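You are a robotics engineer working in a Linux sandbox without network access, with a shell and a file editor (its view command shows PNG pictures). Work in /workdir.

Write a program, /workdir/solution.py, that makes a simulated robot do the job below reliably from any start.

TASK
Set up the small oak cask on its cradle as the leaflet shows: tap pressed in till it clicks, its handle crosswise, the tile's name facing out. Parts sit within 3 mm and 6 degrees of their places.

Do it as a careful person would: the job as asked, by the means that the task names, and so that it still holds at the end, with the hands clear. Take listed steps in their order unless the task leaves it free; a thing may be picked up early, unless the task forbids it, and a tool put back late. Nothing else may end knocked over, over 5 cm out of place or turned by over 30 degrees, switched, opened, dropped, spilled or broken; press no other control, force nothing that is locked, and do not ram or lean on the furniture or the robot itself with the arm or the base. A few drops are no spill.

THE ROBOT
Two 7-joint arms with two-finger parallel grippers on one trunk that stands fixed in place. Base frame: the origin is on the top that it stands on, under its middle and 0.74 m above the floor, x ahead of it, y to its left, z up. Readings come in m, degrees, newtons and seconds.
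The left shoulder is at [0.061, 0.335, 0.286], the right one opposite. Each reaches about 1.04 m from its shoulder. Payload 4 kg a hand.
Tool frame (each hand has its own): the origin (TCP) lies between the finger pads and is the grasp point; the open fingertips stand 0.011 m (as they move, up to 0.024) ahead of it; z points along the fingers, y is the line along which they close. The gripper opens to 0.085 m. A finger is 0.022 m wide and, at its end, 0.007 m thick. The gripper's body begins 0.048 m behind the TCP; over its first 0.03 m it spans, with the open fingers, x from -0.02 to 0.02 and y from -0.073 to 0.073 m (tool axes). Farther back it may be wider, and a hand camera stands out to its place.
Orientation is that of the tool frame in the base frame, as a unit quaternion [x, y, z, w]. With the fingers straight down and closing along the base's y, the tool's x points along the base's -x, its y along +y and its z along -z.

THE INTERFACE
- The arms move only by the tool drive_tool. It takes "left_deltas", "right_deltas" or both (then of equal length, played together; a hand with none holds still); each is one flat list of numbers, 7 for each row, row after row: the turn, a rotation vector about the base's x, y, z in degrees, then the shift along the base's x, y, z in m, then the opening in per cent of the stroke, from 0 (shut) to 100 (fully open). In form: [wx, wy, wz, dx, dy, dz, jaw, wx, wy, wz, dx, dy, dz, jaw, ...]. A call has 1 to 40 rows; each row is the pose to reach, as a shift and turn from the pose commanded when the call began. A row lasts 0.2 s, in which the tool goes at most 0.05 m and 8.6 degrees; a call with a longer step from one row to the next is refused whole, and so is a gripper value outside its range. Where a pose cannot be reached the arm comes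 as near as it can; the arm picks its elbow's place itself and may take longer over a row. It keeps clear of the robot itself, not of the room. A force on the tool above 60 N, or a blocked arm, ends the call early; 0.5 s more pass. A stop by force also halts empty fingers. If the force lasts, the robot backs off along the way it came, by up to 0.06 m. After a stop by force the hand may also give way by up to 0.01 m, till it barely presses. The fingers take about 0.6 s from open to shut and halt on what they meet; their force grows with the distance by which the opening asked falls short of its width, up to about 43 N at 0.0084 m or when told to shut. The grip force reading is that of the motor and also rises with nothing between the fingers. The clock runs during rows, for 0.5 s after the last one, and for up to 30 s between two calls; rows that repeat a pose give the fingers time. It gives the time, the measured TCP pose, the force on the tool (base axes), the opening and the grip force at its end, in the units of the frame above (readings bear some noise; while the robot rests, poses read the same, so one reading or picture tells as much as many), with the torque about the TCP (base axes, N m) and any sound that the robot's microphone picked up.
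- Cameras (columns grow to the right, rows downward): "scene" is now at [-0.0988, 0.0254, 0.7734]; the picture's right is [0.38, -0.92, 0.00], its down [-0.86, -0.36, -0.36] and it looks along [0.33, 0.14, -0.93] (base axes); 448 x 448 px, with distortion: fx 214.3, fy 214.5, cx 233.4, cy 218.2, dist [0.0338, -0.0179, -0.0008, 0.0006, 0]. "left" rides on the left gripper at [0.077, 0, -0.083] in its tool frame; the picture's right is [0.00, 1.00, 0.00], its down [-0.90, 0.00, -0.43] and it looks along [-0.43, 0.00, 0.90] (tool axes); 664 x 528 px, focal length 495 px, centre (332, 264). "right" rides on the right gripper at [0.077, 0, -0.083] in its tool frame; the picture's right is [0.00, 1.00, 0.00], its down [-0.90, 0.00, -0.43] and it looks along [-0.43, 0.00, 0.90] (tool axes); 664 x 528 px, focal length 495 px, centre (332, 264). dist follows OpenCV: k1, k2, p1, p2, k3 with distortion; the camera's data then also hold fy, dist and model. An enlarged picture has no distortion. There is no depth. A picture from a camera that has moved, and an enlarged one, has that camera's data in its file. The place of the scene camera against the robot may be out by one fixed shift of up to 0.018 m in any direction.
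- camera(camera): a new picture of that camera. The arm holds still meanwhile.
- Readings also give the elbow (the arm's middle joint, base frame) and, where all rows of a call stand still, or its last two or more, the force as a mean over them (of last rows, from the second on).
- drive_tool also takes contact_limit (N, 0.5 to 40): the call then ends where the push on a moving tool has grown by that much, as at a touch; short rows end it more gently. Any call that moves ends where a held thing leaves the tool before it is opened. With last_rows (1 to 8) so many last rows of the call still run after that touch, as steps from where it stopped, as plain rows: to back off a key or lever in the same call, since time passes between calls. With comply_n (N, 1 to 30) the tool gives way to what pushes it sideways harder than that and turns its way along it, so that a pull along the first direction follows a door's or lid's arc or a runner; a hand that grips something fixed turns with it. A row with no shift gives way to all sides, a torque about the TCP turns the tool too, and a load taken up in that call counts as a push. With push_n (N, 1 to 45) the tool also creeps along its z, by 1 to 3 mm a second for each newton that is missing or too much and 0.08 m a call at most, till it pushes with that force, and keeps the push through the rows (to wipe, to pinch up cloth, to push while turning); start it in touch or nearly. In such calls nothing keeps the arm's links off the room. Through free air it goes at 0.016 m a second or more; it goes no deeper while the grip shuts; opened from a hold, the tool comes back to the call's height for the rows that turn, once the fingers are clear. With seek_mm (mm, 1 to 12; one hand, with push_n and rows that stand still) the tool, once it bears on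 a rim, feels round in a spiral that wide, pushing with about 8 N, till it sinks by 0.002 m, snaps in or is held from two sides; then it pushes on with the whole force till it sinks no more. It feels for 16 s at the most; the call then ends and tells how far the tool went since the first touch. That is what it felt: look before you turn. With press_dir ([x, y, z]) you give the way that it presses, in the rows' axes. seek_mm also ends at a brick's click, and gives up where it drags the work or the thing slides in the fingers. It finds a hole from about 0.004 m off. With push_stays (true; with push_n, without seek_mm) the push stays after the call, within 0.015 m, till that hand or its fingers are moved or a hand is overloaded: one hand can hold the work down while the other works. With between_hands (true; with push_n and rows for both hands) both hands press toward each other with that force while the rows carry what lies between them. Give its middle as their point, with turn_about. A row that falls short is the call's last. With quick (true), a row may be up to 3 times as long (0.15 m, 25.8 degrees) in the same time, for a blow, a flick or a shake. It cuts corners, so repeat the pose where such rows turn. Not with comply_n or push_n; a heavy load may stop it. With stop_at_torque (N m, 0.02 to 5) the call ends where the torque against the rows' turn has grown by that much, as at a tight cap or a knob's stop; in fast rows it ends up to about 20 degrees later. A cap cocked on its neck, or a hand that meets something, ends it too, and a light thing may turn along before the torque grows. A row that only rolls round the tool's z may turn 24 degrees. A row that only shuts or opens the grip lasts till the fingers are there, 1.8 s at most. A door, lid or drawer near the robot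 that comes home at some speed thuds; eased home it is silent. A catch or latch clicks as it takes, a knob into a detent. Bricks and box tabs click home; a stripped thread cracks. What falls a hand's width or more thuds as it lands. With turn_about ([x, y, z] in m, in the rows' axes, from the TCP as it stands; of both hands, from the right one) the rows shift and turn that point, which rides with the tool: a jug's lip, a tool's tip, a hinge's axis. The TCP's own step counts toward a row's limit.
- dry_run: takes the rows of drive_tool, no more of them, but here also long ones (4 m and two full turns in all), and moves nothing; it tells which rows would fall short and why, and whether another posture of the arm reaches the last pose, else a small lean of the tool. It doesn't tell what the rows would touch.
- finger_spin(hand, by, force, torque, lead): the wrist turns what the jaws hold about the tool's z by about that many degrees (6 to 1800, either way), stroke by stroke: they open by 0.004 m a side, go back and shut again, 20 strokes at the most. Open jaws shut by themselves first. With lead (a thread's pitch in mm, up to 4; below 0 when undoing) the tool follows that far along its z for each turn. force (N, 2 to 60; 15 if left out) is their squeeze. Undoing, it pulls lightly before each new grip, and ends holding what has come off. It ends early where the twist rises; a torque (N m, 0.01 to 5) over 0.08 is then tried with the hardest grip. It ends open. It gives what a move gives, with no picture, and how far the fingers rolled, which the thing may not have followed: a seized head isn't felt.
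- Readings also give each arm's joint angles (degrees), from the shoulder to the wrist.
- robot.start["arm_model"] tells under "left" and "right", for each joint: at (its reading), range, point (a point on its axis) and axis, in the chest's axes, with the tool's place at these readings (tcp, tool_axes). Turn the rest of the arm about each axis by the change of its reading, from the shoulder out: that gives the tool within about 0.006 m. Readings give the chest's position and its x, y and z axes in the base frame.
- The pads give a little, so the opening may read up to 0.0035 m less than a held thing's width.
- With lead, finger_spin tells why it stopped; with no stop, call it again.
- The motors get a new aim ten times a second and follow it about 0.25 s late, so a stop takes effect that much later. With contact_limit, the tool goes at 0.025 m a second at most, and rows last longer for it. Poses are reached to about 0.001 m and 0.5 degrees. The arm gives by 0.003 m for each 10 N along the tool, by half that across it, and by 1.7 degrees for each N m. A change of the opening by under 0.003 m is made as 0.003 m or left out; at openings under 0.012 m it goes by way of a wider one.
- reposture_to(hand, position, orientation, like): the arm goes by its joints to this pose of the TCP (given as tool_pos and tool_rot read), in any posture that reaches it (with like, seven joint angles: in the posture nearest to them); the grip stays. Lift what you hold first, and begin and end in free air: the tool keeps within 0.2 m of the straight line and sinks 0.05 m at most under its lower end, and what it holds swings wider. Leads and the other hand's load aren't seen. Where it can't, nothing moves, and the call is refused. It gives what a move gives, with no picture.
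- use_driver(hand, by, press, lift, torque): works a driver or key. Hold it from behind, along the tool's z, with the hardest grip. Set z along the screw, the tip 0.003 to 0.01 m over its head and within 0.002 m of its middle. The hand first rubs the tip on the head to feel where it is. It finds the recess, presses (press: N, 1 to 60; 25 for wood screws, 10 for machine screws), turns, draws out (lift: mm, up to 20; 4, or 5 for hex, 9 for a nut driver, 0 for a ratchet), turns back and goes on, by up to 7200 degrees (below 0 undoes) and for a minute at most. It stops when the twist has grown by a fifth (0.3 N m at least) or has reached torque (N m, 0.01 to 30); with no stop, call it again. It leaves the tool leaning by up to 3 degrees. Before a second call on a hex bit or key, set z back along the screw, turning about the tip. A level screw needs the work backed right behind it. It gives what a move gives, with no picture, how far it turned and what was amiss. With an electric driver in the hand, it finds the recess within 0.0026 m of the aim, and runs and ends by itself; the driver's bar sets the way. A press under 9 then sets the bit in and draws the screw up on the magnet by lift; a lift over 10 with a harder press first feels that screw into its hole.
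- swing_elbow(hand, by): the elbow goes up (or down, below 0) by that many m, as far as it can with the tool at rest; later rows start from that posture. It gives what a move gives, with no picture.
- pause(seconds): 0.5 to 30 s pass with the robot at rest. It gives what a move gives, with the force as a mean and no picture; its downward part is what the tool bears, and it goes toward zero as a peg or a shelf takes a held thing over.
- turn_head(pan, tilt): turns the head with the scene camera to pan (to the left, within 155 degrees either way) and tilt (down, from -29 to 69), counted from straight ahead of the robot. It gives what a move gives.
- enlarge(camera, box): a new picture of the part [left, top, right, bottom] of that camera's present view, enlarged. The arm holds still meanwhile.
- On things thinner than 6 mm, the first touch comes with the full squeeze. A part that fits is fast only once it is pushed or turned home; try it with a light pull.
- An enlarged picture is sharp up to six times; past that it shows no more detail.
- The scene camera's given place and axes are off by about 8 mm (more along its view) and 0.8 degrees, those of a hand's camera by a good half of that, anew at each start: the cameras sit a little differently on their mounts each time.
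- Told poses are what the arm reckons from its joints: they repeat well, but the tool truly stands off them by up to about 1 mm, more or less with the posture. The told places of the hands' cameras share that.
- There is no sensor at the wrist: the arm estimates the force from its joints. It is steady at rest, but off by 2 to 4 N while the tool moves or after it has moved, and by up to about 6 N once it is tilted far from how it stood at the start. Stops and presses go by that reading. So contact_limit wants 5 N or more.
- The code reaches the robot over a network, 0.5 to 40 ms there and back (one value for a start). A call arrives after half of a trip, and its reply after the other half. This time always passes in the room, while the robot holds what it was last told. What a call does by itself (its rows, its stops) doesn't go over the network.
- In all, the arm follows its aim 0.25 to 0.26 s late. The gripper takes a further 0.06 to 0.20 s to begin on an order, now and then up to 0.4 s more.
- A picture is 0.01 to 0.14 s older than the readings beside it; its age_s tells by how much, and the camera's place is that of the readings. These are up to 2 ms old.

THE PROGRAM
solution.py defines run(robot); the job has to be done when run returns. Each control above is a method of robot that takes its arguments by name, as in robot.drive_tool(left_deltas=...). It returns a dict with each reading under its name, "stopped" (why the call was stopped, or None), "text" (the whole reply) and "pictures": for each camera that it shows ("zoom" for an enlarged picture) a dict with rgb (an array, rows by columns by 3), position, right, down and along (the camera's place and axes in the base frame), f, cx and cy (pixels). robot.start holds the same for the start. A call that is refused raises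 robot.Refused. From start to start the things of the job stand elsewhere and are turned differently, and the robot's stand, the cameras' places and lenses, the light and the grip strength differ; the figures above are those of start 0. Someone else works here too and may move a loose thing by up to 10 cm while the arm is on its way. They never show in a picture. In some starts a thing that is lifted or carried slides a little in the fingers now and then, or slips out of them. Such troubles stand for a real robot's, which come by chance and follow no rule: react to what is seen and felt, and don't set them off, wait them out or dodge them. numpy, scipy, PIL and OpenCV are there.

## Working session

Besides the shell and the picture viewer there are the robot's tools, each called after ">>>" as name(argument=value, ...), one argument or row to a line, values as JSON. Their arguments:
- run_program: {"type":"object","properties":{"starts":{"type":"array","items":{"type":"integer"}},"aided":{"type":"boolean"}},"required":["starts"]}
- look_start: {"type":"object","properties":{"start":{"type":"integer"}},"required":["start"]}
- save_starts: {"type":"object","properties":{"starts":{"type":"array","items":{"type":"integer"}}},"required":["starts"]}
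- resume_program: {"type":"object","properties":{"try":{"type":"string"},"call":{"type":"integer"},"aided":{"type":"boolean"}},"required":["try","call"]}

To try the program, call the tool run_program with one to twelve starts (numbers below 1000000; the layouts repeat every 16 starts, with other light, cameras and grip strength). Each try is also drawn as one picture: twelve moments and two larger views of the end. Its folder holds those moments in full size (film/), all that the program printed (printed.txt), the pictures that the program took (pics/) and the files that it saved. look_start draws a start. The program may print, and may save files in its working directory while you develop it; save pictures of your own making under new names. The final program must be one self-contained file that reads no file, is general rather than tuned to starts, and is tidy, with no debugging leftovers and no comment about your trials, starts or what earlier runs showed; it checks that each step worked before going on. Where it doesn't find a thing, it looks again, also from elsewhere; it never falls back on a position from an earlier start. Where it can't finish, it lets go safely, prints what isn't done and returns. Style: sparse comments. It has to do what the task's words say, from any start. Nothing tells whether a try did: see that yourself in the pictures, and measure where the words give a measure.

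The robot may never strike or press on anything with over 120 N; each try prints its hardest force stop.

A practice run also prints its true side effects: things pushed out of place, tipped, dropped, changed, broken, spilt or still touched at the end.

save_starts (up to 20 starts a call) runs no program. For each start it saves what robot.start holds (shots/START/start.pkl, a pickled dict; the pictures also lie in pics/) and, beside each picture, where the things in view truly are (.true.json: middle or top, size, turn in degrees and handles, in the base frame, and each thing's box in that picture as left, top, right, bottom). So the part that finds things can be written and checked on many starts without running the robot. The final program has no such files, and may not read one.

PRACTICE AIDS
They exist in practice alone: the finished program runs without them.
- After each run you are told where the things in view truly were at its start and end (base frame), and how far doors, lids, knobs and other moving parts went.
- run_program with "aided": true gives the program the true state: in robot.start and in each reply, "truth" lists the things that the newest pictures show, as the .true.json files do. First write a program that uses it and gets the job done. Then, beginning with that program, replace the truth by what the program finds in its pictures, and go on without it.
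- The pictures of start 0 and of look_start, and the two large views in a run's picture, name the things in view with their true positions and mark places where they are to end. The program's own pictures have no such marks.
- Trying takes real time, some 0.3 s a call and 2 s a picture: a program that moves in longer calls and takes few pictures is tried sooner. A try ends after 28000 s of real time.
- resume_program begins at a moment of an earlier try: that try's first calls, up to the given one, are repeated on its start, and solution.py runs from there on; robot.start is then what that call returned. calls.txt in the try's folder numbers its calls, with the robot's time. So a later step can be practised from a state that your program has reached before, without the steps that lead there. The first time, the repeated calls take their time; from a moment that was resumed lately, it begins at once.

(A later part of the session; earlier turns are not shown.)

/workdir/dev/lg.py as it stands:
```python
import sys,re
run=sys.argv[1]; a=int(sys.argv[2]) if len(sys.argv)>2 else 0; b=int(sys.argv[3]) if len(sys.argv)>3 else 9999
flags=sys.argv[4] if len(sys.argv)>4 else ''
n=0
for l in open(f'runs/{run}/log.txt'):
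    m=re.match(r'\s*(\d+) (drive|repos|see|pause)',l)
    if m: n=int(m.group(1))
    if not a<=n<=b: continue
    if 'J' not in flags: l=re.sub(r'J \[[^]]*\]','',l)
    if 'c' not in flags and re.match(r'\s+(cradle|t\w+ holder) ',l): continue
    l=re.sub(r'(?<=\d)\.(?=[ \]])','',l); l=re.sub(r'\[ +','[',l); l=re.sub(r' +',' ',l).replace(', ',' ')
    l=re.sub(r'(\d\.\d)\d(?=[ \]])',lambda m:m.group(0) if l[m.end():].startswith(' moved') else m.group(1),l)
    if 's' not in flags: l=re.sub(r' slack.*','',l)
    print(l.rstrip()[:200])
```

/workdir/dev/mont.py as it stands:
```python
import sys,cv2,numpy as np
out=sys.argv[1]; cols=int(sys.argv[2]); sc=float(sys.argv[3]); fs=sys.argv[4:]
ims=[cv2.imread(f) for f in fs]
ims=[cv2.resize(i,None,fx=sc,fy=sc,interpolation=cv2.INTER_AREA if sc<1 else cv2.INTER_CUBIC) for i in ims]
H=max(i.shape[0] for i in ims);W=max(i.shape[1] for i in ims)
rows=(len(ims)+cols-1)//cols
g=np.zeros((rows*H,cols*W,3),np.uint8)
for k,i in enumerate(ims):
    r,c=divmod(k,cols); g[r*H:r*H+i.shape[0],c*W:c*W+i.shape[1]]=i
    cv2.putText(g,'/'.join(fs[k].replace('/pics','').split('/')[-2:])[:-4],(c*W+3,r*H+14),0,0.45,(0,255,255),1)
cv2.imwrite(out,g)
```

```bash
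cd /workdir && python3 dev/lg.py 042_start163 0 300 | cut -c1-150
```

```text
== fit_part tap 119
== hold_down 119
== straighten tap 119
== plan tap 119
 plan: side 90.0 90.0 lean 20.0 roll 0.0
 120 drive l [335.6 329.9 290.6] F [-1.2 0.8 1.4] [-0.3 -1.3 42.0] w 37.5 g 0.1
 121 repos l [336.5 316.6 289.9] F [-1.6 1.2 -1.2] [-0.2 -0.9 41.9] w 37.5 g 0.0
 122 drive l [336.3 316.6 145.9] F [-0.2 1.0 -1.0] [-0.2 -0.8 41.9] w 37.5 g 0.0
123 see l
 cask 0.77 moved [0.1 0.9 0.1 0.4 0.1 -0.0] seat [-0.0 1.0 0.0 -0.0 0.3 -0.0]
 tap 0.94 moved [-0.1 0.5 0.1 -0.5 -1.5 -0.4] seat [-3.1 0.1 -5.3 -1.0 -4.2 -0.2]
 124 drive l [338 311.8 132.4] F [-0.8 0.6 0.9] [-0.2 -0.8 41.9] w 43.7 g 0.0
 125 drive l [337.3 297.4 100.6] F [-0.4 1.8 1.1] [-0.2 -0.7 41.9] w 43.7 g 0.1
126 see l
 cask 0.56 moved [-0.5 0.2 -0.0 -0.0 -0.1 -0.0] seat [0.0 1.4 0.0 -0.0 0.2 -0.0]
 tap 0.91 moved [0.6 -0.2 -0.3 -0.0 -0.4 -0.2] seat [-2.2 0.3 -5.4 -1.1 -4.5 -0.3]
 127 drive l [337.2 297.8 100.1] F [-0.9 1.5 0.8] [-0.1 -0.7 41.8] w 23.9 g 56.6
 128 drive l [336.3 293.8 106.5] F [-0.5 0.8 -1.9] [-0.2 -0.6 41.8] w 23.9 g 56.5
 129 drive l [336.3 293.8 106.5] F [0.0 0.9 -1.3] [-0.2 -0.6 41.8] w 37.5 g 0.0
 130 drive l [337.2 307.3 144 ] F [-1.1 0.5 -1.5] [-0.1 -0.6 41.8] w 37.5 g 0.1
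131 see l
 cask 0.70 moved [0.1 -0.1 -0 0.0 0 0.1] seat [-0.0 0.8 0.0 -0.0 0.2 0.0]
 tap 0.85 moved [-1.2 0.0 -2.2 -0.8 -1.6 0.2] seat [-0.8 0.1 -2.1 -0.7 -1.3 0.0]
== hold_down 131
== press_home tap 131
 132 drive l [336.2 331.3 136.6] F [-0.7 0.5 0.2] [-0.1 -0.5 41.7] w 0.0 g 46.3
 133 drive l [336.9 321.7 108.1] F [-0.5 1.3 0.0] [-0.1 -0.4 41.8] w 0.0 g 45.4
 134 drive l [337.5 316.4 108.9] F [-0.1 6.4 0.8] [0.0 -0.5 41.7] w 0.0 g 46.4
 135 drive l [338.2 316.4 108.7] [334.1 143 187.6] F [-0.6 9.1 1.1] [-0.7 -0.5 43.3] w 0.0 g 47.3
 136 drive l [339.1 315.7 109.6] [334 142.9 187.5] F [-1.1 18.0 2.1] [0.8 -2.3 43.4] w 0.0 g 46.9
137 see l
 cask 0.38 moved [-0.2 -0.2 -0.0 -0.0 0.1 -0.0] seat [-0.0 1.0 -0.0 -0.1 0.3 0.0]
 tap 0.41 moved [0.8 -1.0 -0.2 1.2 -1.4 -3.3] seat [-0.2 -0.7 -2.1 0.6 -2.7 -3.2]
 138 drive l [339.4 315.3 110.9] [334 142.8 187.4] F [-1.0 20.8 1.1] [-1.7 -9.0 45.7] w 0.0 g 46.2
 139 drive l [340.3 314.5 112.4] [333.9 142.8 187.2] F [-1.4 29.5 1.0] [-0.7 -13.4 46.5] w 0.0 g 46.7
 140 drive l [340.5 314.1 112.8] [333.8 143 187.3] F [-0.6 34.5 0.8] [0.0 -20.9 46.0] w 0.0 g 46.6
 141 drive l [338 313.1 112 ] [334 143.3 187.4] F [-6.4 42.2 -2.5] [-0.1 -22.9 45.2] w 0.0 g 46.8 heard: snap
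 142 drive l [337 313.4 111.3] [334 142.7 187.7] F [2.6 20.8 -0.3] [4.0 -7.3 39.2] w 0.0 g 46.7
 143 drive l [335.2 314.2 110.8] [333.9 142.5 187.8] F [1.6 4.4 0.7] [2.6 -1.4 41.7] w 0.0 g 46.5
 144 drive l [337.1 331.3 136.5] F [-1.5 1.3 -0.9] [2.6 -1.2 41.6] w 0.0 g 45.5
 145 drive l [336.9 331.3 136.7] F [-1.5 1.2 -1.0] [2.5 -1.2 41.7] w 44.4 g 0.1
146 see l
 cask 0.62 moved [0.0 -1.5 0 0.1 -0.2 -0.0] seat [-0.0 0.9 -0.0 0.0 0.1 -0.0]
 tap 0.97 moved [1.9 0.4 0.4 -0.0 0.7 -0.1] seat [0.4 0.0 0.1 -0.2 0.6 -0.0]
== fit_part handle 146
== take handle 146
== plan handle 146
 plan: side 96.0 90.0 lean 15.0 roll 0.0
 147 drive l [336.8 332 290.4] F [0.6 1.9 -0.6] [2.5 -1.1 41.7] w 44.4 g 0.0
 148 repos l [193.1 511 289.9] F [0.7 -1.0 -0.5] [2.6 -1.1 41.7] w 44.4 g 0.1
 149 drive l [193.8 511.3 102.4] F [0.5 1.6 -0.2] [2.4 -1.1 41.7] w 44.4 g 0.1
150 see l
 handle 0.95 moved [-1.6 1.9 0.3 -0.0 0.1 -0.0] seat [-0.0 0.0 0.3 -0.0 0.1 -0.0]
 151 drive l [192.3 505.6 87.3] F [-1.1 1.8 0.6] [2.5 -1.0 41.6] w 58.4 g 0.1
 152 drive l [193.1 496.5 54.2] F [0.1 1.7 1.3] [2.4 -0.9 41.7] w 58.4 g 0.0
153 see l
 handle 0.97 moved [0.0 0.1 0.0 -0.0 -0.0 -0 ] seat [0.2 0.0 0.3 -0.1 0.1 -0.0]
 154 drive l [193.7 496.6 54.1] F [-1.1 1.4 0.7] [2.4 -0.9 41.6] w 38.0 g 56.8
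 155 drive l [193.9 496.6 79.3] F [-0.6 -0.2 -1.1] [2.3 -0.8 41.6] w 38.0 g 56.3
== hold_down 155
== set_in handle 155
 156 drive l [337.1 288.5 177.8] F [0.4 0.5 0.3] [2.3 -0.6 41.5] w 38.0 g 56.6
157 see l
 cask 0.79 moved [-0.1 -0.2 -0.0 -0.2 0.0 0.0] seat [-0.1 -0.4 -0.1 -0.2 0.1 0.0]
 tap 0.95 moved [0.3 -0.1 -0.5 -0.1 0.0 -0.0] seat [0.4 0.1 0.2 -0.3 0.9 -0.1]
 handle 0.82 moved [-0.1 0.7 -0.3 0.8 0.2 0.3] inhand [6.1 -0.4 43.7]
 158 drive l [336.9 288.3 153.5] F [0.0 1.1 0.2] [2.2 -0.8 41.6] w 38.0 g 56.8
159 see l
 cask 0.85 moved [0.0 -0.0 -0.0 -0.0 -0.0 0.0] seat [-0.1 -0.2 -0.1 -0.2 0.1 0.0]
 tap 0.85 moved [-0.0 -0.0 -0.2 0.0 -1.8 -0.0] seat [0.3 0.1 0.1 -0.3 -0.8 -0.1]
 handle 0.79 moved [-0.1 -0.1 -0.1 0.0 -0.0 -0.2 ] inhand [6.1 -0.5 43.7]
 160 drive l [336.7 290.3 148.8] F [-0.1 1.0 0.5] [2.2 -0.7 41.6] w 38.0 g 56.8
 161 drive l [336.6 290.1 140.1] F [-0.3 1.3 0.6] [2.1 -0.7 41.6] w 38.0 g 56.1
 162 drive l [336.5 289.7 129.2] F [0.1 1.3 3.8] [2.1 -0.6 41.6] w 38.0 g 56.5
 163 drive l [336.8 290.1 127.9] F [0.4 0.5 0.4] [2.1 -0.5 41.6] w 51.3 g 0.1
 164 drive l [336.5 301.4 166.5] F [-1.1 1.0 -0.4] [2.1 -0.5 41.5] w 51.3 g 0.0
165 see l
 cask 0.78 moved [-0.1 0.3 -0.0 0.0 -0.1 0.0] seat [-0.1 -0.0 -0.1 -0.2 -0.0 0.0]
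 tap 0.91 moved [-0.1 -0.0 0.1 0.2 1.5 0.0] seat [0.5 0.1 0.1 -0.3 0.6 -0.1]
 handle 0.91 moved [0.6 0.0 0.4 0.0 -1.0 -0.3] seat [0.0 -0.1 0.6 0.3 0.7 0.0]
== hold_down 165
== press_home handle 165
 166 drive l [336.4 289.9 189.4] F [-1.3 1.0 -0.7] [2.0 -0.4 41.5] w 0.0 g 45.3
 167 drive l [336.6 282 161.2] F [-1.1 1.0 0.2] [2.0 -0.4 41.6] w 0.0 g 45.1
 168 drive l [337.2 282.2 155.2] F [-1.0 1.0 4.4] [2.0 -0.3 41.5] w 0.0 g 46.5
 169 drive l [337.2 282.4 155 ] [333.3 143.1 187.4] F [-3.5 0.7 13.9] [1.5 -0.7 42.8] w 0.0 g 46.9
 170 drive l [337.3 283.2 154.9] [333.2 143.1 187.3] F [-1.7 1.3 15.2] [1.4 0.8 43.8] w 0.0 g 46.9
 171 drive l [335.4 282.5 156.6] [333.2 143.1 187.3] F [-0.9 0.1 -0.4] [1.3 0.7 44.0] w 0.0 g 45.9
 172 drive l [336.8 289.4 189.8] F [-0.2 2.3 -1.3] [1.3 0.7 44.0] w 0.0 g 45.0
 173 drive l [336.5 289.3 190.1] F [-0.2 2.4 -1.3] [1.3 0.7 43.9] w 58.0 g 0.1
174 see l
 cask 0.86 moved [0.0 0.3 0.1 -0.0 -0.0 -0.0] seat [-0.0 -0.2 -0.0 -0.2 -0.1 0.0]
 tap 0.85 moved [-0.4 0 -0 0.2 0.2 0.0] seat [0.4 0.0 0.1 -0.1 1.0 -0.1]
 handle 0.97 moved [0.3 -0.0 -0.1 -0.2 -0.3 0.2] seat [-0.1 -0.1 0.5 0.4 0.6 0.2]
== centre_cask 174
== inspect cask 174
 175 drive r [332.8 143 192.1] F [-0.3 2.5 -1.2] [0.5 0.4 -2.2] w 74.1 g 0.0
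 176 drive r [332.4 143 290.3] F [-0.3 2.6 -1.2] [0.3 0.3 -1.4] w 74.1 g 0.1
 177 repos r [400.2 -250.2 300 ] F [-0.3 2.4 -1.2] [2.1 1.8 -1.4] w 74.1 g 0.0
 178 drive l [336.6 289.3 189.8] F [-0.1 2.5 -1.2] [2.1 1.9 -1.3] w 85.1 g 0.1
 179 drive l [337 289.9 290.5] F [-1.1 1.3 -0.4] [2.1 1.9 -1.3] w 85.1 g 0.1
 180 repos l [457.3 219.2 290.4] F [0.7 2.3 -0.4] [2.1 1.9 -1.3] w 85.1 g 0.0
 181 drive l [457.2 221 287.3] F [0.0 1.7 -1.0] [2.1 1.9 -1.3] w 85.1 g 0.1
182 see l
 cask 0.98 moved [-0.4 0.1 -0.1 0.2 0.9 -0.0] seat [0.1 -0.4 -0.2 -0.0 0.8 -0.1]
183 see l
 cask 0.98 moved [-0.0 0.0 -0 0.0 -0.0 0.0] seat [0.1 -0.4 -0.2 -0.0 0.8 -0.0]
 tap 0.93 moved [-0.7 -0.3 -0.1 1.2 -1.4 0.9] seat [-0.2 -0.2 0.0 1.0 -0.4 0.7]
 handle 0.94 moved [0.2 0.1 -0.6 -0.7 0.2 -0.2] seat [-0.4 -0.1 -0.0 0.9 -0.5 -0.9]
```

```bash
cd /workdir && R=runs/042_start163; python3 dev/mont.py dev/m.png 2 1 $R/v137.jpg $R/v146.jpg;  python3 dev/lg.py 042_start163 137 137 cs
```

```text
137 see l slack [0.0 0.4 -0.4 -0.0 0.0 0.0]
 cradle 0.67 moved [-0.2 -0.4 -0 -0.0 0 -0.0]
 cask 0.38 moved [-0.2 -0.2 -0.0 -0.0 0.1 -0.0] seat [-0.0 1.0 -0.0 -0.1 0.3 0.0]
 tap 0.41 moved [0.8 -1.0 -0.2 1.2 -1.4 -3.3] seat [-0.2 -0.7 -2.1 0.6 -2.7 -3.2]
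```

View /workdir/dev/m.png

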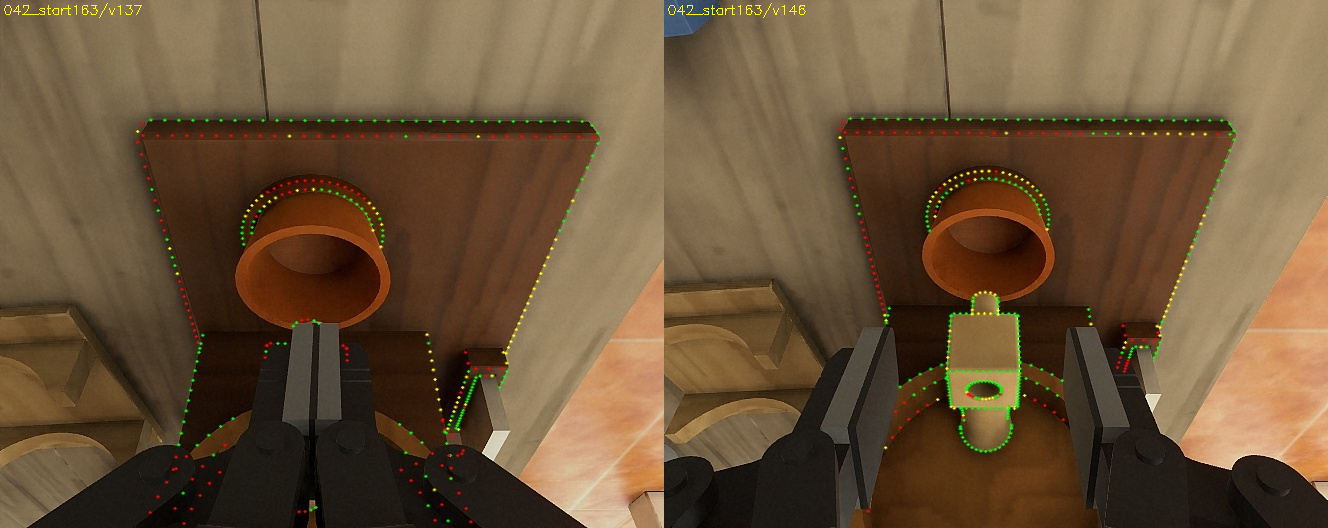

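```bash
cd /workdir && ls src dev | head -150 && wc -l src/*.py && cat src/60_job.py
```

```text
dev:
a.txt
b.txt
bp.py
build.py
c.png
c1.png
crop.py
dimfit.py
dims.json
dims1.json
e1.py
e10.py
e11.py
e12.py
e13.py
e14.py
e2.py
e20.py
e3.py
e30.py
e32.py
e33.py
e35.py
e4.py
e40.py
e41.py
e42.py
e5.py
e6.py
e7.py
e8.py
e9.py
ed.py
hook.py
kin.py
lg.py
lib.py
m.png
m2.png
m3.png
models.py
mont.py
ov0.png
ov1.png
overview.py
p31.py
p32.py
p40.py
p41.py
p42.py
p43.py
p44.py
p45.py
p46.py
score.py
solution_028.py
src_028
src_036
src_038
src_v1
t1.py
t10.py
t11.py
t12.py
t13.py
t14.py
t15.py
t16.py
t17.py
t18.py
t19.py
t2.py
t20.py
t21.py
t22.py
t23.py
t3.py
t30.py
t31.py
t32.py
t33.py
t34.py
t35.py
t36.py
t37.py
t38.py
t39.py
t4.py
t40.py
t41.py
t42.py
t43.py
t44.py
t45.py
t5.py
t6.py
t7.py
t8.py
t9.py
tmp_left.png
tmp_right.png
xlib.py

src:
00_geom.py
10_shape.py
20_parts.py
30_fit.py
35_find.py
40_arm.py
45_hand.py
50_bench.py
60_job.py
65_cask.py
70_run.py
  108 src/00_geom.py
  107 src/10_shape.py
  120 src/20_parts.py
  208 src/30_fit.py
  114 src/35_find.py
   80 src/40_arm.py
  146 src/45_hand.py
  161 src/50_bench.py
  379 src/60_job.py
  147 src/65_cask.py
  109 src/70_run.py
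 1679 total


# ---------------------------------------------------------------- how each part is held and where it goes

def grip(side, lean, tip, width):
    """The tool's pose on a part, from where its fingertips are (mm)."""
    return back(hover(side, lean, np.array(tip) * MM), fingertip(width * MM))


@dataclass
class Grip:
    """The tool's pose on a part; the jaws open by spare beyond its width, and let go of it short of its seat."""
    hold: np.ndarray
    width: float
    cost: float
    spare: float = 0.02
    short: float = 0.0

    @property
    def opening(self):
        return min(self.width + self.spare, 0.085)

    @property
    def release(self):
        return self.opening - self.spare / 3


def grips(sides, leans, tip, width):
    return [Grip(grip(side, lean, tip, width), width * MM, abs(lean - leans[0]) / 4) for side in sides for lean in leans]


@dataclass
class Fitting:
    """A part goes into seat on its support, from depth (m) along out, and is pressed at butt (mm) with force (N).

    It counts as set in once no more than the share leeway of that depth is left, and as straight within limit (degrees).
    """
    part: Part
    hand: Hand
    grips: list
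    support: Part
    seat: np.ndarray
    depth: float
    turns: tuple = (0,)
    butt: tuple = (0, 0, 0)
    force: float = 0
    out: tuple = (0, 0, 1)
    steady: bool = False
    clicks: bool = False
    leeway: float = 0.4
    play: tuple = LOOSE
    limit: float = 4
    grip: Grip = None
    source: np.ndarray = None

    def goal(self, height=0.0):
        return self.support.place @ self.seat @ shift(height * np.array(self.out))

    @property
    def proud(self):
        return (inv(self.goal()) @ self.part.place)[:3, 3] @ self.out

    @property
    def fast(self):
        return self.clicks and not self.force

    @property
    def askew(self):
        """A part that has yet to click may droop, but must not be twisted, since it cannot be turned afterwards."""
        if self.clicks and not self.fast:
            return self.proud > 0.003 or abs(np.degrees(untwist(inv(self.seat) @ self.part.T)[3:] @ self.out)) > 3.5
        distance, degrees = apart(self.part.T, self.seat)
        return distance > 0.003 or degrees > self.limit

    def way_in(self, option, goal):
        """The tool's poses from above the seat till the part is pressed home."""
        end = above(goal, option.short) @ option.hold
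        entry = goal @ shift((self.depth + 0.025) * np.array(self.out)) @ option.hold
        return [entry, end, back(end, 0.04), goal @ self.thumb(option.hold)]

    def thumb(self, hold):
        """The pose on the part of shut fingers that press on its butt; beside the other hand they lean as in hold."""
        hold = hold if self.steady else hover(yaw_of(hold))
        corner = 0.007 * np.clip(-5 * hold[:3, 0] @ self.out, -1, 1) * hold[:3, 0]
        return back(pose(hold[:3, :3], np.array(self.butt) * MM - corner), fingertip(0))


ROUND = tuple(range(0, 360, 30))
LEANS = (0, -15, 15, -30, 30)
SADDLE = shift(0, 0, 0.1183)
SADDLED = (0.4, 3, 0.3, 0.3, 2, 0.3)
PINCHED = (3, 3, 3, 3, 2, 3)
RIM = shift(0, -0.072, 0.05)
SAG = RIM @ turn(EX, -11.7) @ shift(0, 0.074, -0.049)
HALF_SAG = between(np.eye(4), SAG, 0.5)
HOLD_DOWN = 44
NUDGES = ((0, 0), (0, 0), (2, 0), (-2, 0), (0, 1.2), (0, -1.2), (4, 0), (-4, 0))


def rim_grip(slew):
    """The tool's pose on the cask with the top of the blind end's rim between the pads, slew degrees off its axis."""
    a = np.radians(slew)
    tip = np.array([-slew ** 2 / 270, -71.9 - 6.3 * np.sin(a) + 4.7 * np.cos(a), 49.3]) * MM
    ahead = np.array([-np.sin(a), np.cos(a), 0])
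    return back(frame(ahead, np.cross(ahead, EZ), tip), fingertip(0.01))


def tipped(rest, degrees, drawn=0.0):
    """The cask's pose with its blind end raised over the far saddle's edge, and drawn back over that by so many mm."""
    def heel(y):
        return shift(0, y * MM, -belly(y) * MM)

    return rest @ heel(50) @ turn(EX, -degrees) @ inv(heel(50 + drawn))


def way_up(rest):
    """The cask's poses off its chock, tipped so that it hangs under the pinch with little leverage on it."""
    way = [tipped(rest, degrees, degrees) for degrees in (7, 16, 25)]
    return [*way, above(way[-1], 0.028)]


def way_over(rest, seat):
    """The cask's poses on from there, till it hangs just over its seat."""
    return [above(tipped(rest, 36, 30), 0.085), above(tipped(seat, 36), 0.075), above(tipped(seat, 25), 0.03)]


def tile_grips():
    return [Grip(grip(side, lean, (way * lean / 3, 0, 18), 8.2), 0.0082, abs(lean) / 4)
            for side, way in ((0, -1), (180, 1)) for lean in LEANS]


def tap_grips():
    on_block = grips((180,), (20, 15, 25, 10, 30), (0, 0, -7), 23.8) + grips((0,), (-30, -35, -40, -45), (3, 0, -6), 23.8)
    on_shank = [Grip(turn(EX, roll) @ grip(180, lean, (26 + 0.3 * lean, 0, abs(roll) / 3 - 9), 19), 0.0195, 10 + abs(roll) / 2, 0.01)
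                for roll in (-15, -11, -7, 7, 11, 15) for lean in (10, 15, 20)]
    return on_block + on_shank


def handle_grips():
    on_faces = [Grip(grip(side, lean, (0, 0, 30), 10), 0.01, 15 + abs(lean) / 4, 0.0055, 0.01)
                for side in (90, 270) for lean in range(-25, 26, 5)]
    return grips((0, 180), (*LEANS, -10, 10), (0, 0, 23), 38) + on_faces


# ---------------------------------------------------------------- the job

class Job(Bench):
    def __init__(self, robot):
        super().__init__(robot)
        self.held_down = False
        self.fittings = {job.part: job for job in (
            Fitting(self.tile, self.right, tile_grips(), self.cradle, flat(0.088, 0, 90, 0.014), 0.01),
            Fitting(self.cup, self.right, grips(ROUND, LEANS[:3], (0, 0, 10), 55.5),
                    self.cradle, shift(0, 0.1163, 0.012), 0.004, ROUND, leeway=0.85),
            Fitting(self.tap, self.left, tap_grips(), self.cask, flat(0, 0.1165, -90, -0.0265), 0.018,
                    butt=(-13, 0, -3), force=52, out=(-1, 0, 0), steady=True, clicks=True, play=(1.5, 1.5, 2, 8, 3, 3), limit=6),
            Fitting(self.handle, self.left, handle_grips(), self.tap, shift(0, 0, -0.0063), 0.0177,
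                    (0, 180), (0, 0, 44), 16, steady=True),
            Fitting(self.bung, self.left, grips(ROUND, LEANS, (0, 0, 20), 27.2),
                    self.cask, shift(0, 0, 0.046), 0.016, ROUND, (0, 0, 34), 34, leeway=0.6),
            Fitting(self.peg, self.right, grips(ROUND, LEANS, (0, 0, 22), 12.7),
                    self.bung, shift(0, 0, 0.016), 0.018, ROUND, (0, 0, 40), 16))}

    def other(self, hand):
        return self.right if hand is self.left else self.left

    def park(self, hand):
        if hand is self.right:
            self.let_up()
        if apart(hand.place, hand.home)[0] > 0.02:
            hand.travel([hand.home])

    def look_round(self):
        def over(x, y):
            return np.array([x, y, 0])

        self.survey(self.left, {self.tap_holder: (over(0.28, 0.52), 0.26)},
                    [(over(0.27, 0.49), 0.52, 0), (over(0.27, 0.47), 0.44, -70, 15), (over(0.27, 0.47), 0.36, 70, 20),
                     (over(0.33, 0.68), 0.5, 40), (over(0.35, 0.33), 0.5, -40)])
        self.park(self.left)
        self.survey(self.right, {self.cradle: (over(0.3, 0.17), 0.2), self.cask: (over(0.11, 0.16), 0.16),
                                 self.cup: (over(0.3, -0.08), 0.25), self.tile_holder: (over(0.16, -0.1), 0.22)},
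                    [(over(0.24, 0.17), 0.52, 90), (over(0.25, -0.03), 0.54, 30), (over(0.25, 0.12), 0.42, -10, 20),
                     (over(0.25, -0.15), 0.5, 90), (over(0.36, 0.05), 0.55, 0)])
        self.cask.expect(None, self.cask.T, CHOCKED)

    # ------------------------------------------------------------ small parts

    def plan(self, job):
        """Picks the grip and the turn in the seat that leave most room for gripper, camera and arm; gives the path."""
        part, rooms, plans = job.part, {}, []

        def room(tool, opening):
            key = np.round(tool, 4).tobytes()
            if key not in rooms:
                rooms[key] = min(self.room_for(tool, opening, (part,)) / MM, 14)
                rooms[key] -= 10 * (not self.in_sight(tool, part))
            return rooms[key]

        for option in job.grips:
            for yaw in job.turns:
                goal = job.goal() @ turn(EZ, yaw)
                start, end = part.place @ option.hold, above(goal, option.short) @ option.hold
                least = min(room(start, option.opening), room(end, option.release))
                if least > 0:
                    path = [back(start, 0.05), start, above(start, 0.1), above(between(start, end, 0.5), 0.08),
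                            *job.way_in(option, goal)]
                    worth = job.hand.arm.follow(path)[1]
                    plans.append((least + 2 * min(least, 4) + worth - option.cost - apart(start, end)[1] / 30, option, yaw, path))
        score, job.grip, yaw, path = max(plans, key=itemgetter(0), default=(-100, None, 0, None))
        if score < -50:
            raise Trouble(f'no room to take the {part.name}')
        job.seat = job.seat @ turn(EZ, yaw)
        return path

    def grasp(self, job):
        part, hand = job.part, job.hand
        hand.travel(self.plan(job))
        self.see(hand, part)
        hand.move(back(part.place @ job.grip.hold, 0.035), opening=job.grip.opening)
        hand.move(part.place @ job.grip.hold, step=0.006)
        self.see(hand, part)
        hand.open(0)
        if abs(hand.width - job.grip.width) > 0.003:
            hand.open(job.grip.opening)
            raise Trouble(f'missed the {part.name}')
        job.source, T = part.place, inv(hand.place) @ part.place
        centred = shift(0, -carry(T, job.grip.hold[:3, 3])[1], 0) @ T
        part.expect(hand, centred, HELD)

    def take(self, job):
        self.grasp(job)
        job.hand.move(above(job.hand.place, 0.025), step=0.006)

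    def carry_to(self, hand, part, goal):
        """Carries the held part to goal over the lowest way that is clear."""
        end = goal @ inv(part.T)
        load = carry(part.T, part.shape.edges(EX + EY + EZ)[0])
        for height in np.arange(max(hand.place[2, 3], end[2, 3]) + 0.01, 0.4, 0.02):
            way = [above(T, height - T[2, 3]) for T in (hand.place, end)]
            if all(min(self.room_for(T, hand.width, (part,)), self.clearance(carry(T, load), (part,))) > 0.018
                   for T in interpolate(way, 0.025, 10)):
                break
        hand.move(*way, end, step=0.025, swing=5)

    def try_in(self, job, nudge):
        """One gentle try at the seat, off the aim by nudge (mm along and across the camera's line of sight)."""
        part, hand = job.part, job.hand

        def tool_at(height, aside=(0, 0, 0)):
            return shift(aside) @ job.goal(height) @ inv(part.T)

        hand.move(tool_at(job.depth + 0.007), step=0.008)
        if self.study(hand.look(), job.support, part)[part] < GLIMPSED:
            raise Missing(part)
        out = job.goal()[:3, :3] @ job.out
        across = unit(np.cross(out, hand.place[:3, 0] + hand.place[:3, 2] / 2))
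        aside = (nudge[0] * np.cross(across, out) + nudge[1] * across) * MM
        hand.move(tool_at(job.depth + 0.002, aside), step=0.003)
        hand.zero()
        hand.reach(tool_at(max(job.depth - 0.007, -0.001), aside), step=0.002)
        if job.proud < job.depth - 0.002 and job.depth > 0.007 and hand.load @ out < 9:
            hand.reach(tool_at(job.grip.short - 0.001, aside / 2), step=0.003)
        return job.proud < job.grip.short + job.leeway * (job.depth - job.grip.short)

    def set_in(self, job):
        part, hand = job.part, job.hand
        self.carry_to(hand, part, job.goal(job.depth + 0.03))
        self.see(hand, part, on=job.support, least=GLIMPSED)
        try:
            if not any(self.try_in(job, nudge) for nudge in NUDGES):
                raise Trouble(f'the {part.name} did not go in')
        except Trouble:
            if hand.width > job.grip.width / 2:
                hand.reach(job.goal(job.depth + 0.03) @ inv(part.T), step=0.008)
            raise
        self.let_go(job)

    def let_go(self, job):
        part, hand = job.part, job.hand
        part.sit(job.support, job.seat, job.play)
        part.T = above(part.T, -job.grip.short)
        hand.open(job.grip.release)
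        hand.move(back(hand.place, 0.04), step=0.012)
        self.see(hand, part)

    def straighten(self, job):
        """Turns a part that sits askew to its seat, without drawing it out."""
        self.grasp(job)
        job.hand.reach(job.goal(job.grip.short - 0.001) @ inv(job.part.T), step=0.002, swing=1)
        self.let_go(job)
        job.limit = min(job.limit + 1, 6)

    def press_home(self, job):
        """Presses the part in with shut fingers; one that clicks, till it does."""
        hand, heard = job.hand, len(self.readings['sounds'])
        out = job.goal()[:3, :3] @ job.out
        thumb = job.goal(max(job.proud, 0)) @ job.thumb(job.grip.hold)
        lifted = shift(0.007 * out) @ thumb
        hand.move(back(lifted, 0.03), step=0.012, opening=0)
        hand.move(lifted, step=0.008)
        hand.zero()
        hand.reach(thumb, step=0.003)

        def press(force):
            backing = {self.right: HOLD_DOWN * EZ - job.clicks * np.clip(force - 12, 0, 26) * out}
            bear({hand: force * out, **(backing if job.steady else {})})

        def clicked():
            return any('snap' in sound or 'click' in sound for sound in self.readings['sounds'][heard:])

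        def twisted():
            return self.study(hand.look(), job.part)[job.part] > SEEN and job.askew

        for force in np.arange(10, job.force + 1, 6):
            press(force)
            if clicked() or job.clicks and force == 16 and twisted():
                break
        for _ in range(4):
            press(0)
            if hand.load @ out < 5:
                break
        hand.reach(lifted, back(lifted, 0.03), step=0.008)
        hand.open(job.grip.opening)
        if job.clicks:
            if not clicked():
                raise Trouble(f'the {job.part.name} did not click')
            job.part.expect(job.support, job.seat, np.where(np.r_[0, 0, 0, job.out], job.play, SEATED))
            job.force = 0
        self.see(hand, job.part)

    def back_up(self, job):
        if job.steady and job.force:
            self.hold_down()

    def fit_part(self, part):
        job = self.fittings[part]
        in_hand, seated = part.held, part.parent is job.support
        if not (job.steady and job.force):
            self.park(self.other(job.hand))
        if not seated:
            if not in_hand:
                self.take(job)
            self.back_up(job)
            if in_hand:
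                job.hand.travel([above(T, 0.03) for T in job.way_in(job.grip, job.goal())])
            self.set_in(job)
        if job.askew and not job.fast and (seated or job.clicks):
            self.back_up(job)
            self.straighten(job)
        if job.force:
            self.back_up(job)
            self.press_home(job)
        self.confirm(job)

    def confirm(self, job):
        if job.askew:
            if apart(job.part.T, job.seat)[0] > max(job.depth / 2, 0.003):
                job.part.come_loose()
            raise Trouble(f'the {job.part.name} does not sit right')
        job.part.sit(job.support, job.seat, SEATED)
        job.force = 0

    def read_tile(self):
        """Finds out which face of the tile bears the name."""
        tile = self.tile
        for _ in range(2):
            facing = yaw_of(tile.place) - 90
            sides = facing + np.array([0, 25, -25, 50, -50])
            for viewpoint in self.viewpoints(self.right, carry(tile.place, 0.024 * EZ), 0.24, sides, (40, 30))[:1]:
                self.right.travel([viewpoint])
                view = self.right.look()
                if self.study(view, tile)[tile] < SEEN:
                    raise Missing(tile)
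                if printed(view, tile):
                    return
            tile.expect(tile.parent, tile.T @ turn(EZ, 180), SEATED)
        raise Trouble('saw no name on the tile')
```

```bash
cd /workdir && cat src/65_cask.py src/70_run.py
```

```text
    # ------------------------------------------------------------ the cask

    def plan_cask(self):
        """Picks how far the fingers on the rim are slewed to the front; gives their pose on the cask and the path."""
        cask, seat, plans = self.cask.place, self.cradle.T @ SADDLE, []

        def room(*way):
            return min(self.room_along(way, 0.024) / MM, 8)

        for slew in range(10, 56, 5):
            hold = rim_grip(slew)
            start, end = cask @ hold, seat @ inv(HALF_SAG) @ hold
            carried = [T @ inv(HALF_SAG) @ hold for T in (*way_up(cask), *way_over(cask, seat))]
            least, near = max(((room(T, start), T) for T in (cask @ shift(x, -0.024, 0) @ hold for x in (0, 0.008, -0.008))),
                              key=itemgetter(0))
            least = min(least, self.room_for(end, 0.01, (self.cask,)) / MM)
            for swing, out in ((0, 0), (8, 0.01), (0, -0.01), (20, 0.03)) if least > 0 else ():
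                via = pose((turn(EZ, swing) @ near)[:3, :3], near[:3, 3] + [out, 0, 0.075])
                path = [above(seat @ hold, 0.125), via, near, start, *carried, end]
                worth = self.right.arm.follow(path)[1]
                if worth > -50 and (clear := min(least, room(*path[:3]))) > 0:
                    plans.append((2 * clear + min(worth, 5) - abs(slew - 30) / 4, hold, path))
        if not plans:
            raise Trouble('no room to take the cask')
        return max(plans, key=itemgetter(0))[1:]

    def take_cask(self):
        """Pinches the top of the rim at the blind end, since the belly is too wide for the jaws."""
        hand, cask = self.right, self.cask
        hold, path = self.plan_cask()
        hand.open(0.024)
        hand.travel(path)
        self.left.travel([gaze(carry(self.cradle.T, (0, 0.04, 0.11)), 0.34, 65, 45)])
        hand.move(path[1])
        self.see(hand, cask)
        hand.move(cask.place @ hold @ inv(path[3]) @ path[2], step=0.02)
        self.see(hand, cask)
        try:
            hand.move(cask.place @ hold, step=0.004, contact_limit=10)
            self.see(hand, cask)
            hand.open(0)
            if abs(hand.width - 0.01) > 0.003:
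                raise Trouble('missed the cask')
        except Trouble:
            self.leave_rim()
            raise

    def leave_rim(self):
        self.right.open(0.024)
        self.right.reach(shift(-0.03 * self.cask.place[:3, 1]) @ self.right.place, step=0.006)

    def carry_cask(self):
        """Hangs the cask over and lowers it on its heel; the wedge-shaped rim hinges in the pinch, by up to SAG."""
        hand, cask = self.right, self.cask
        rest, pinch, width = cask.place, inv(hand.place) @ cask.place, hand.width
        cask.expect(hand, pinch @ SAG, PINCHED)

        def follow(relation, *way, **how):
            hand.move(*(T @ inv(relation) for T in way), **how)

        follow(pinch @ HALF_SAG, *way_up(rest), step=0.007, swing=2.5)
        if hand.width < width - 0.0008:
            follow(pinch @ HALF_SAG, *way_up(rest)[-2::-1], rest, step=0.007, swing=2.5)
            cask.expect(None, rest, LOOSE)
            raise Trouble('the cask slid in the pinch')
        follow(pinch @ HALF_SAG, *way_over(rest, self.cradle.T @ SADDLE), step=0.015, swing=3)
        self.study(self.left.look(), self.cradle, cask)
        sunk = -np.degrees(untwist(inv(pinch @ HALF_SAG) @ cask.T)[3])
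        cask.expect(hand, cask.T @ RIM @ turn(EX, sunk) @ inv(RIM), PINCHED)
        follow(cask.T, *(tipped(self.cradle.T @ SADDLE, degrees) for degrees in (25, 16, 7)), step=0.006, swing=2)
        self.study(self.left.look(), self.cradle, cask)
        follow(cask.T, above(self.cradle.T @ SADDLE, 0.001), step=0.003, swing=1.5)
        hand.reach(above(hand.place, -0.003), step=0.002)

    def seat_cask(self):
        cask = self.cask
        if cask.parent is not self.cradle:
            self.take_cask()
            try:
                self.carry_cask()
                cask.sit(self.cradle, SADDLE, (1, 3, 2, 2, 3, 2))
            except Trouble as trouble:
                if cask.held:
                    if self.right.width > 0.005:
                        self.right.reach(above(self.right.place, -0.15), step=0.005, contact_limit=5)
                    cask.come_loose()
                trouble.lost = cask
                raise
            finally:
                self.leave_rim()
            self.see(self.left, cask)
        error = untwist(inv(SADDLE) @ cask.T)
        if np.abs(error[[0, 2]]).max() > 0.002 or abs(error[1]) > 0.006 or apart(cask.T, SADDLE)[1] > 3.5:
            cask.come_loose()
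            raise Trouble('the cask does not sit right')
        cask.sit(self.cradle, SADDLE, SADDLED)

    def hold_down(self):
        """Bears on the cask with open fingers, so that it neither slides nor tips under the other hand."""
        hand, astride = self.right, grip(-90, 10, (0, -22, 52.6), 64)
        if not self.held_down:
            hand.open(0.064)
            hand.travel([back(self.cask.place @ astride, 0.06), self.cask.place @ astride])
            self.see(hand, self.cask)
            hand.move(above(self.cask.place @ astride, 0.008), step=0.012)
            hand.zero()
            self.held_down = True
            hand.reach(above(self.cask.place @ astride, -0.003), step=0.003)
        for _ in range(8):
            if np.linalg.norm(hand.load - HOLD_DOWN * EZ) < 5:
                return
            bear({hand: HOLD_DOWN * EZ})
        if hand.load[2] < HOLD_DOWN - 10:
            raise Trouble('could not hold the cask down')

    def let_up(self):
        if self.held_down:
            self.held_down = False
            self.right.reach(above(self.right.place, 0.005), step=0.0012, opening=0.074)

    def inspect(self, *parts):
        """Looks at the cradle from the front, where shifts along the cask show best."""
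        self.park(self.right)
        self.left.open(0.085)
        self.left.travel([gaze(carry(self.cradle.T, (0, 0.03, 0.1)), 0.33, 10, 42)])
        self.see(self.left, self.cradle, *parts)

    def centre_cask(self, tolerance=0.0016):
        """Pushes the cask along its saddles, by the top of a rim, till it lies in their middle."""
        hand, end, give = self.left, 0, 0.0028
        for pushes in range(5):
            self.inspect(self.cask)
            offset = self.cask.T[1, 3]
            if abs(offset) < min(tolerance + 0.0003 * pushes, 0.0026):
                return
            give += np.clip(offset * end, -0.002, 0.002)
            end = np.sign(offset)
            touch = self.cradle.T @ SADDLE @ grip(90 * end, 0, (0, 91 * end, 41), 0)
            clear = shift(self.cradle.T[:3, 1] * (offset + 0.005 * end)) @ touch
            hand.open(0)
            hand.travel([above(clear, 0.04), touch])
            self.see(hand, self.cask)
            touch = self.cask.place @ grip(90 * end, 0, (0, 91 * end, 41), 0)
            hand.move(shift(self.cradle.T[:3, 1] * 0.005 * end) @ touch, step=0.01)
            hand.reach(shift(-self.cradle.T[:3, 1] * (offset + give * end)) @ touch, step=0.001)
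            hand.move(clear, step=0.003)
        raise Trouble('the cask is off the middle of the cradle')

    # ------------------------------------------------------------ troubles

    def spot(self, view, part, last):
        """Whether the view shows the part where it was, in its seat, or lying about."""
        def assume(parent, T):
            part.expect(parent, T, LOOSE if parent or part is self.cask else STANDING)

        def test(parent, T):
            assume(parent, T)
            return self.study(view, part)[part], parent, part.T

        places = [(part.parent, part.T)]
        job = self.fittings.get(part)
        if job and np.linalg.norm((job.goal()[:3, 3] - last)[:2]) < 0.05:
            places.append((job.support, job.seat))
        elif part is self.cask:
            places.append((self.cradle, SADDLE))
        results = [test(*place) for place in places]
        if max(map(itemgetter(0), results)) < 0.8 and self.discover(view, part, last, 0.16):
            results.append(test(None, part.T))
        score, *place = max(results, key=itemgetter(0))
        assume(*(place if score > 0.65 else places[0]))
        return score > 0.65

    def find_again(self, part):
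        """Looks from several sides for a part, and for what it sits on."""
        last = part.place[:3, 3] * [1, 1, 0]
        hand = self.left if last[1] > 0.3 else self.right
        for viewpoint in self.viewpoints(hand, last, 0.42, (0, 70, -70), (0, 20)):
            hand.travel([viewpoint])
            view = hand.look()
            if all(self.spot(view, link, last) for link in part.chain):
                return self.park(hand)
        raise Trouble(f'lost the {part.name}')

    def recover(self, trouble):
        """Takes the hands out of the way, and looks for whatever has been moved or dropped."""
        lost = trouble.lost
        for part, job in self.fittings.items():
            if part.held and job.hand.width < job.grip.width / 2:
                part.come_loose()
                lost = part
        if apart(self.cask.T, SADDLE)[0] > 0.006 and self.cask.parent is self.cradle:
            lost = self.cask
        self.park(self.left)
        self.park(self.right)
        if lost:
            self.find_again(lost)

    def insist(self, step, *arguments):
        for _ in range(4):
            try:
                return step(*arguments)
            except Trouble as trouble:
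                print(f'Trying again: {trouble}.')
                self.recover(trouble)
        return step(*arguments)

    def put_back(self, job):
        part, hand = job.part, job.hand
        hand.travel([above(job.source, 0.04) @ inv(part.T)])
        self.study(hand.look(), part)
        hand.reach(job.source @ inv(part.T), step=0.004, contact_limit=8)
        hand.open(job.grip.release)
        hand.reach(back(hand.place, 0.04), step=0.012)

    def withdraw(self):
        """Puts whatever is held back where it came from, and takes the hands away."""
        for job in self.fittings.values():
            if job.part.held and job.hand.width > job.grip.width / 2:
                with suppress(Trouble):
                    self.park(self.other(job.hand))
                    self.put_back(job)
        for hand in (self.left, self.right):
            with suppress(Trouble):
                self.park(hand)

    def check_all(self):
        for part, job in self.fittings.items():
            if part.parent is not job.support or job.askew:
                self.fit_part(part)
        self.centre_cask(0.0022)
        self.see(self.left, *self.fittings, least=0.55)
        for job in self.fittings.values():
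            self.confirm(job)


def run(robot):
    job = Job(robot)
    steps = [('finding the parts', job.look_round),
             ('finding the name on the tile', job.read_tile),
             ('the tile', job.fit_part, job.tile),
             ('the cup', job.fit_part, job.cup),
             ('the cask', job.seat_cask),
             ('the tap', job.fit_part, job.tap),
             ('the handle', job.fit_part, job.handle),
             ('centring the cask', job.centre_cask),
             ('the bung', job.fit_part, job.bung),
             ('the vent peg', job.fit_part, job.peg),
             ('the last check', job.check_all)]
    try:
        while steps:
            job.insist(*steps[0][1:])
            del steps[0]
        print('The cask is set up.')
    except (Trouble, robot.Refused) as trouble:
        print(f'Gave up, since {trouble}. Not done: {", ".join(name for name, *_ in steps)}.')
    job.withdraw()
```

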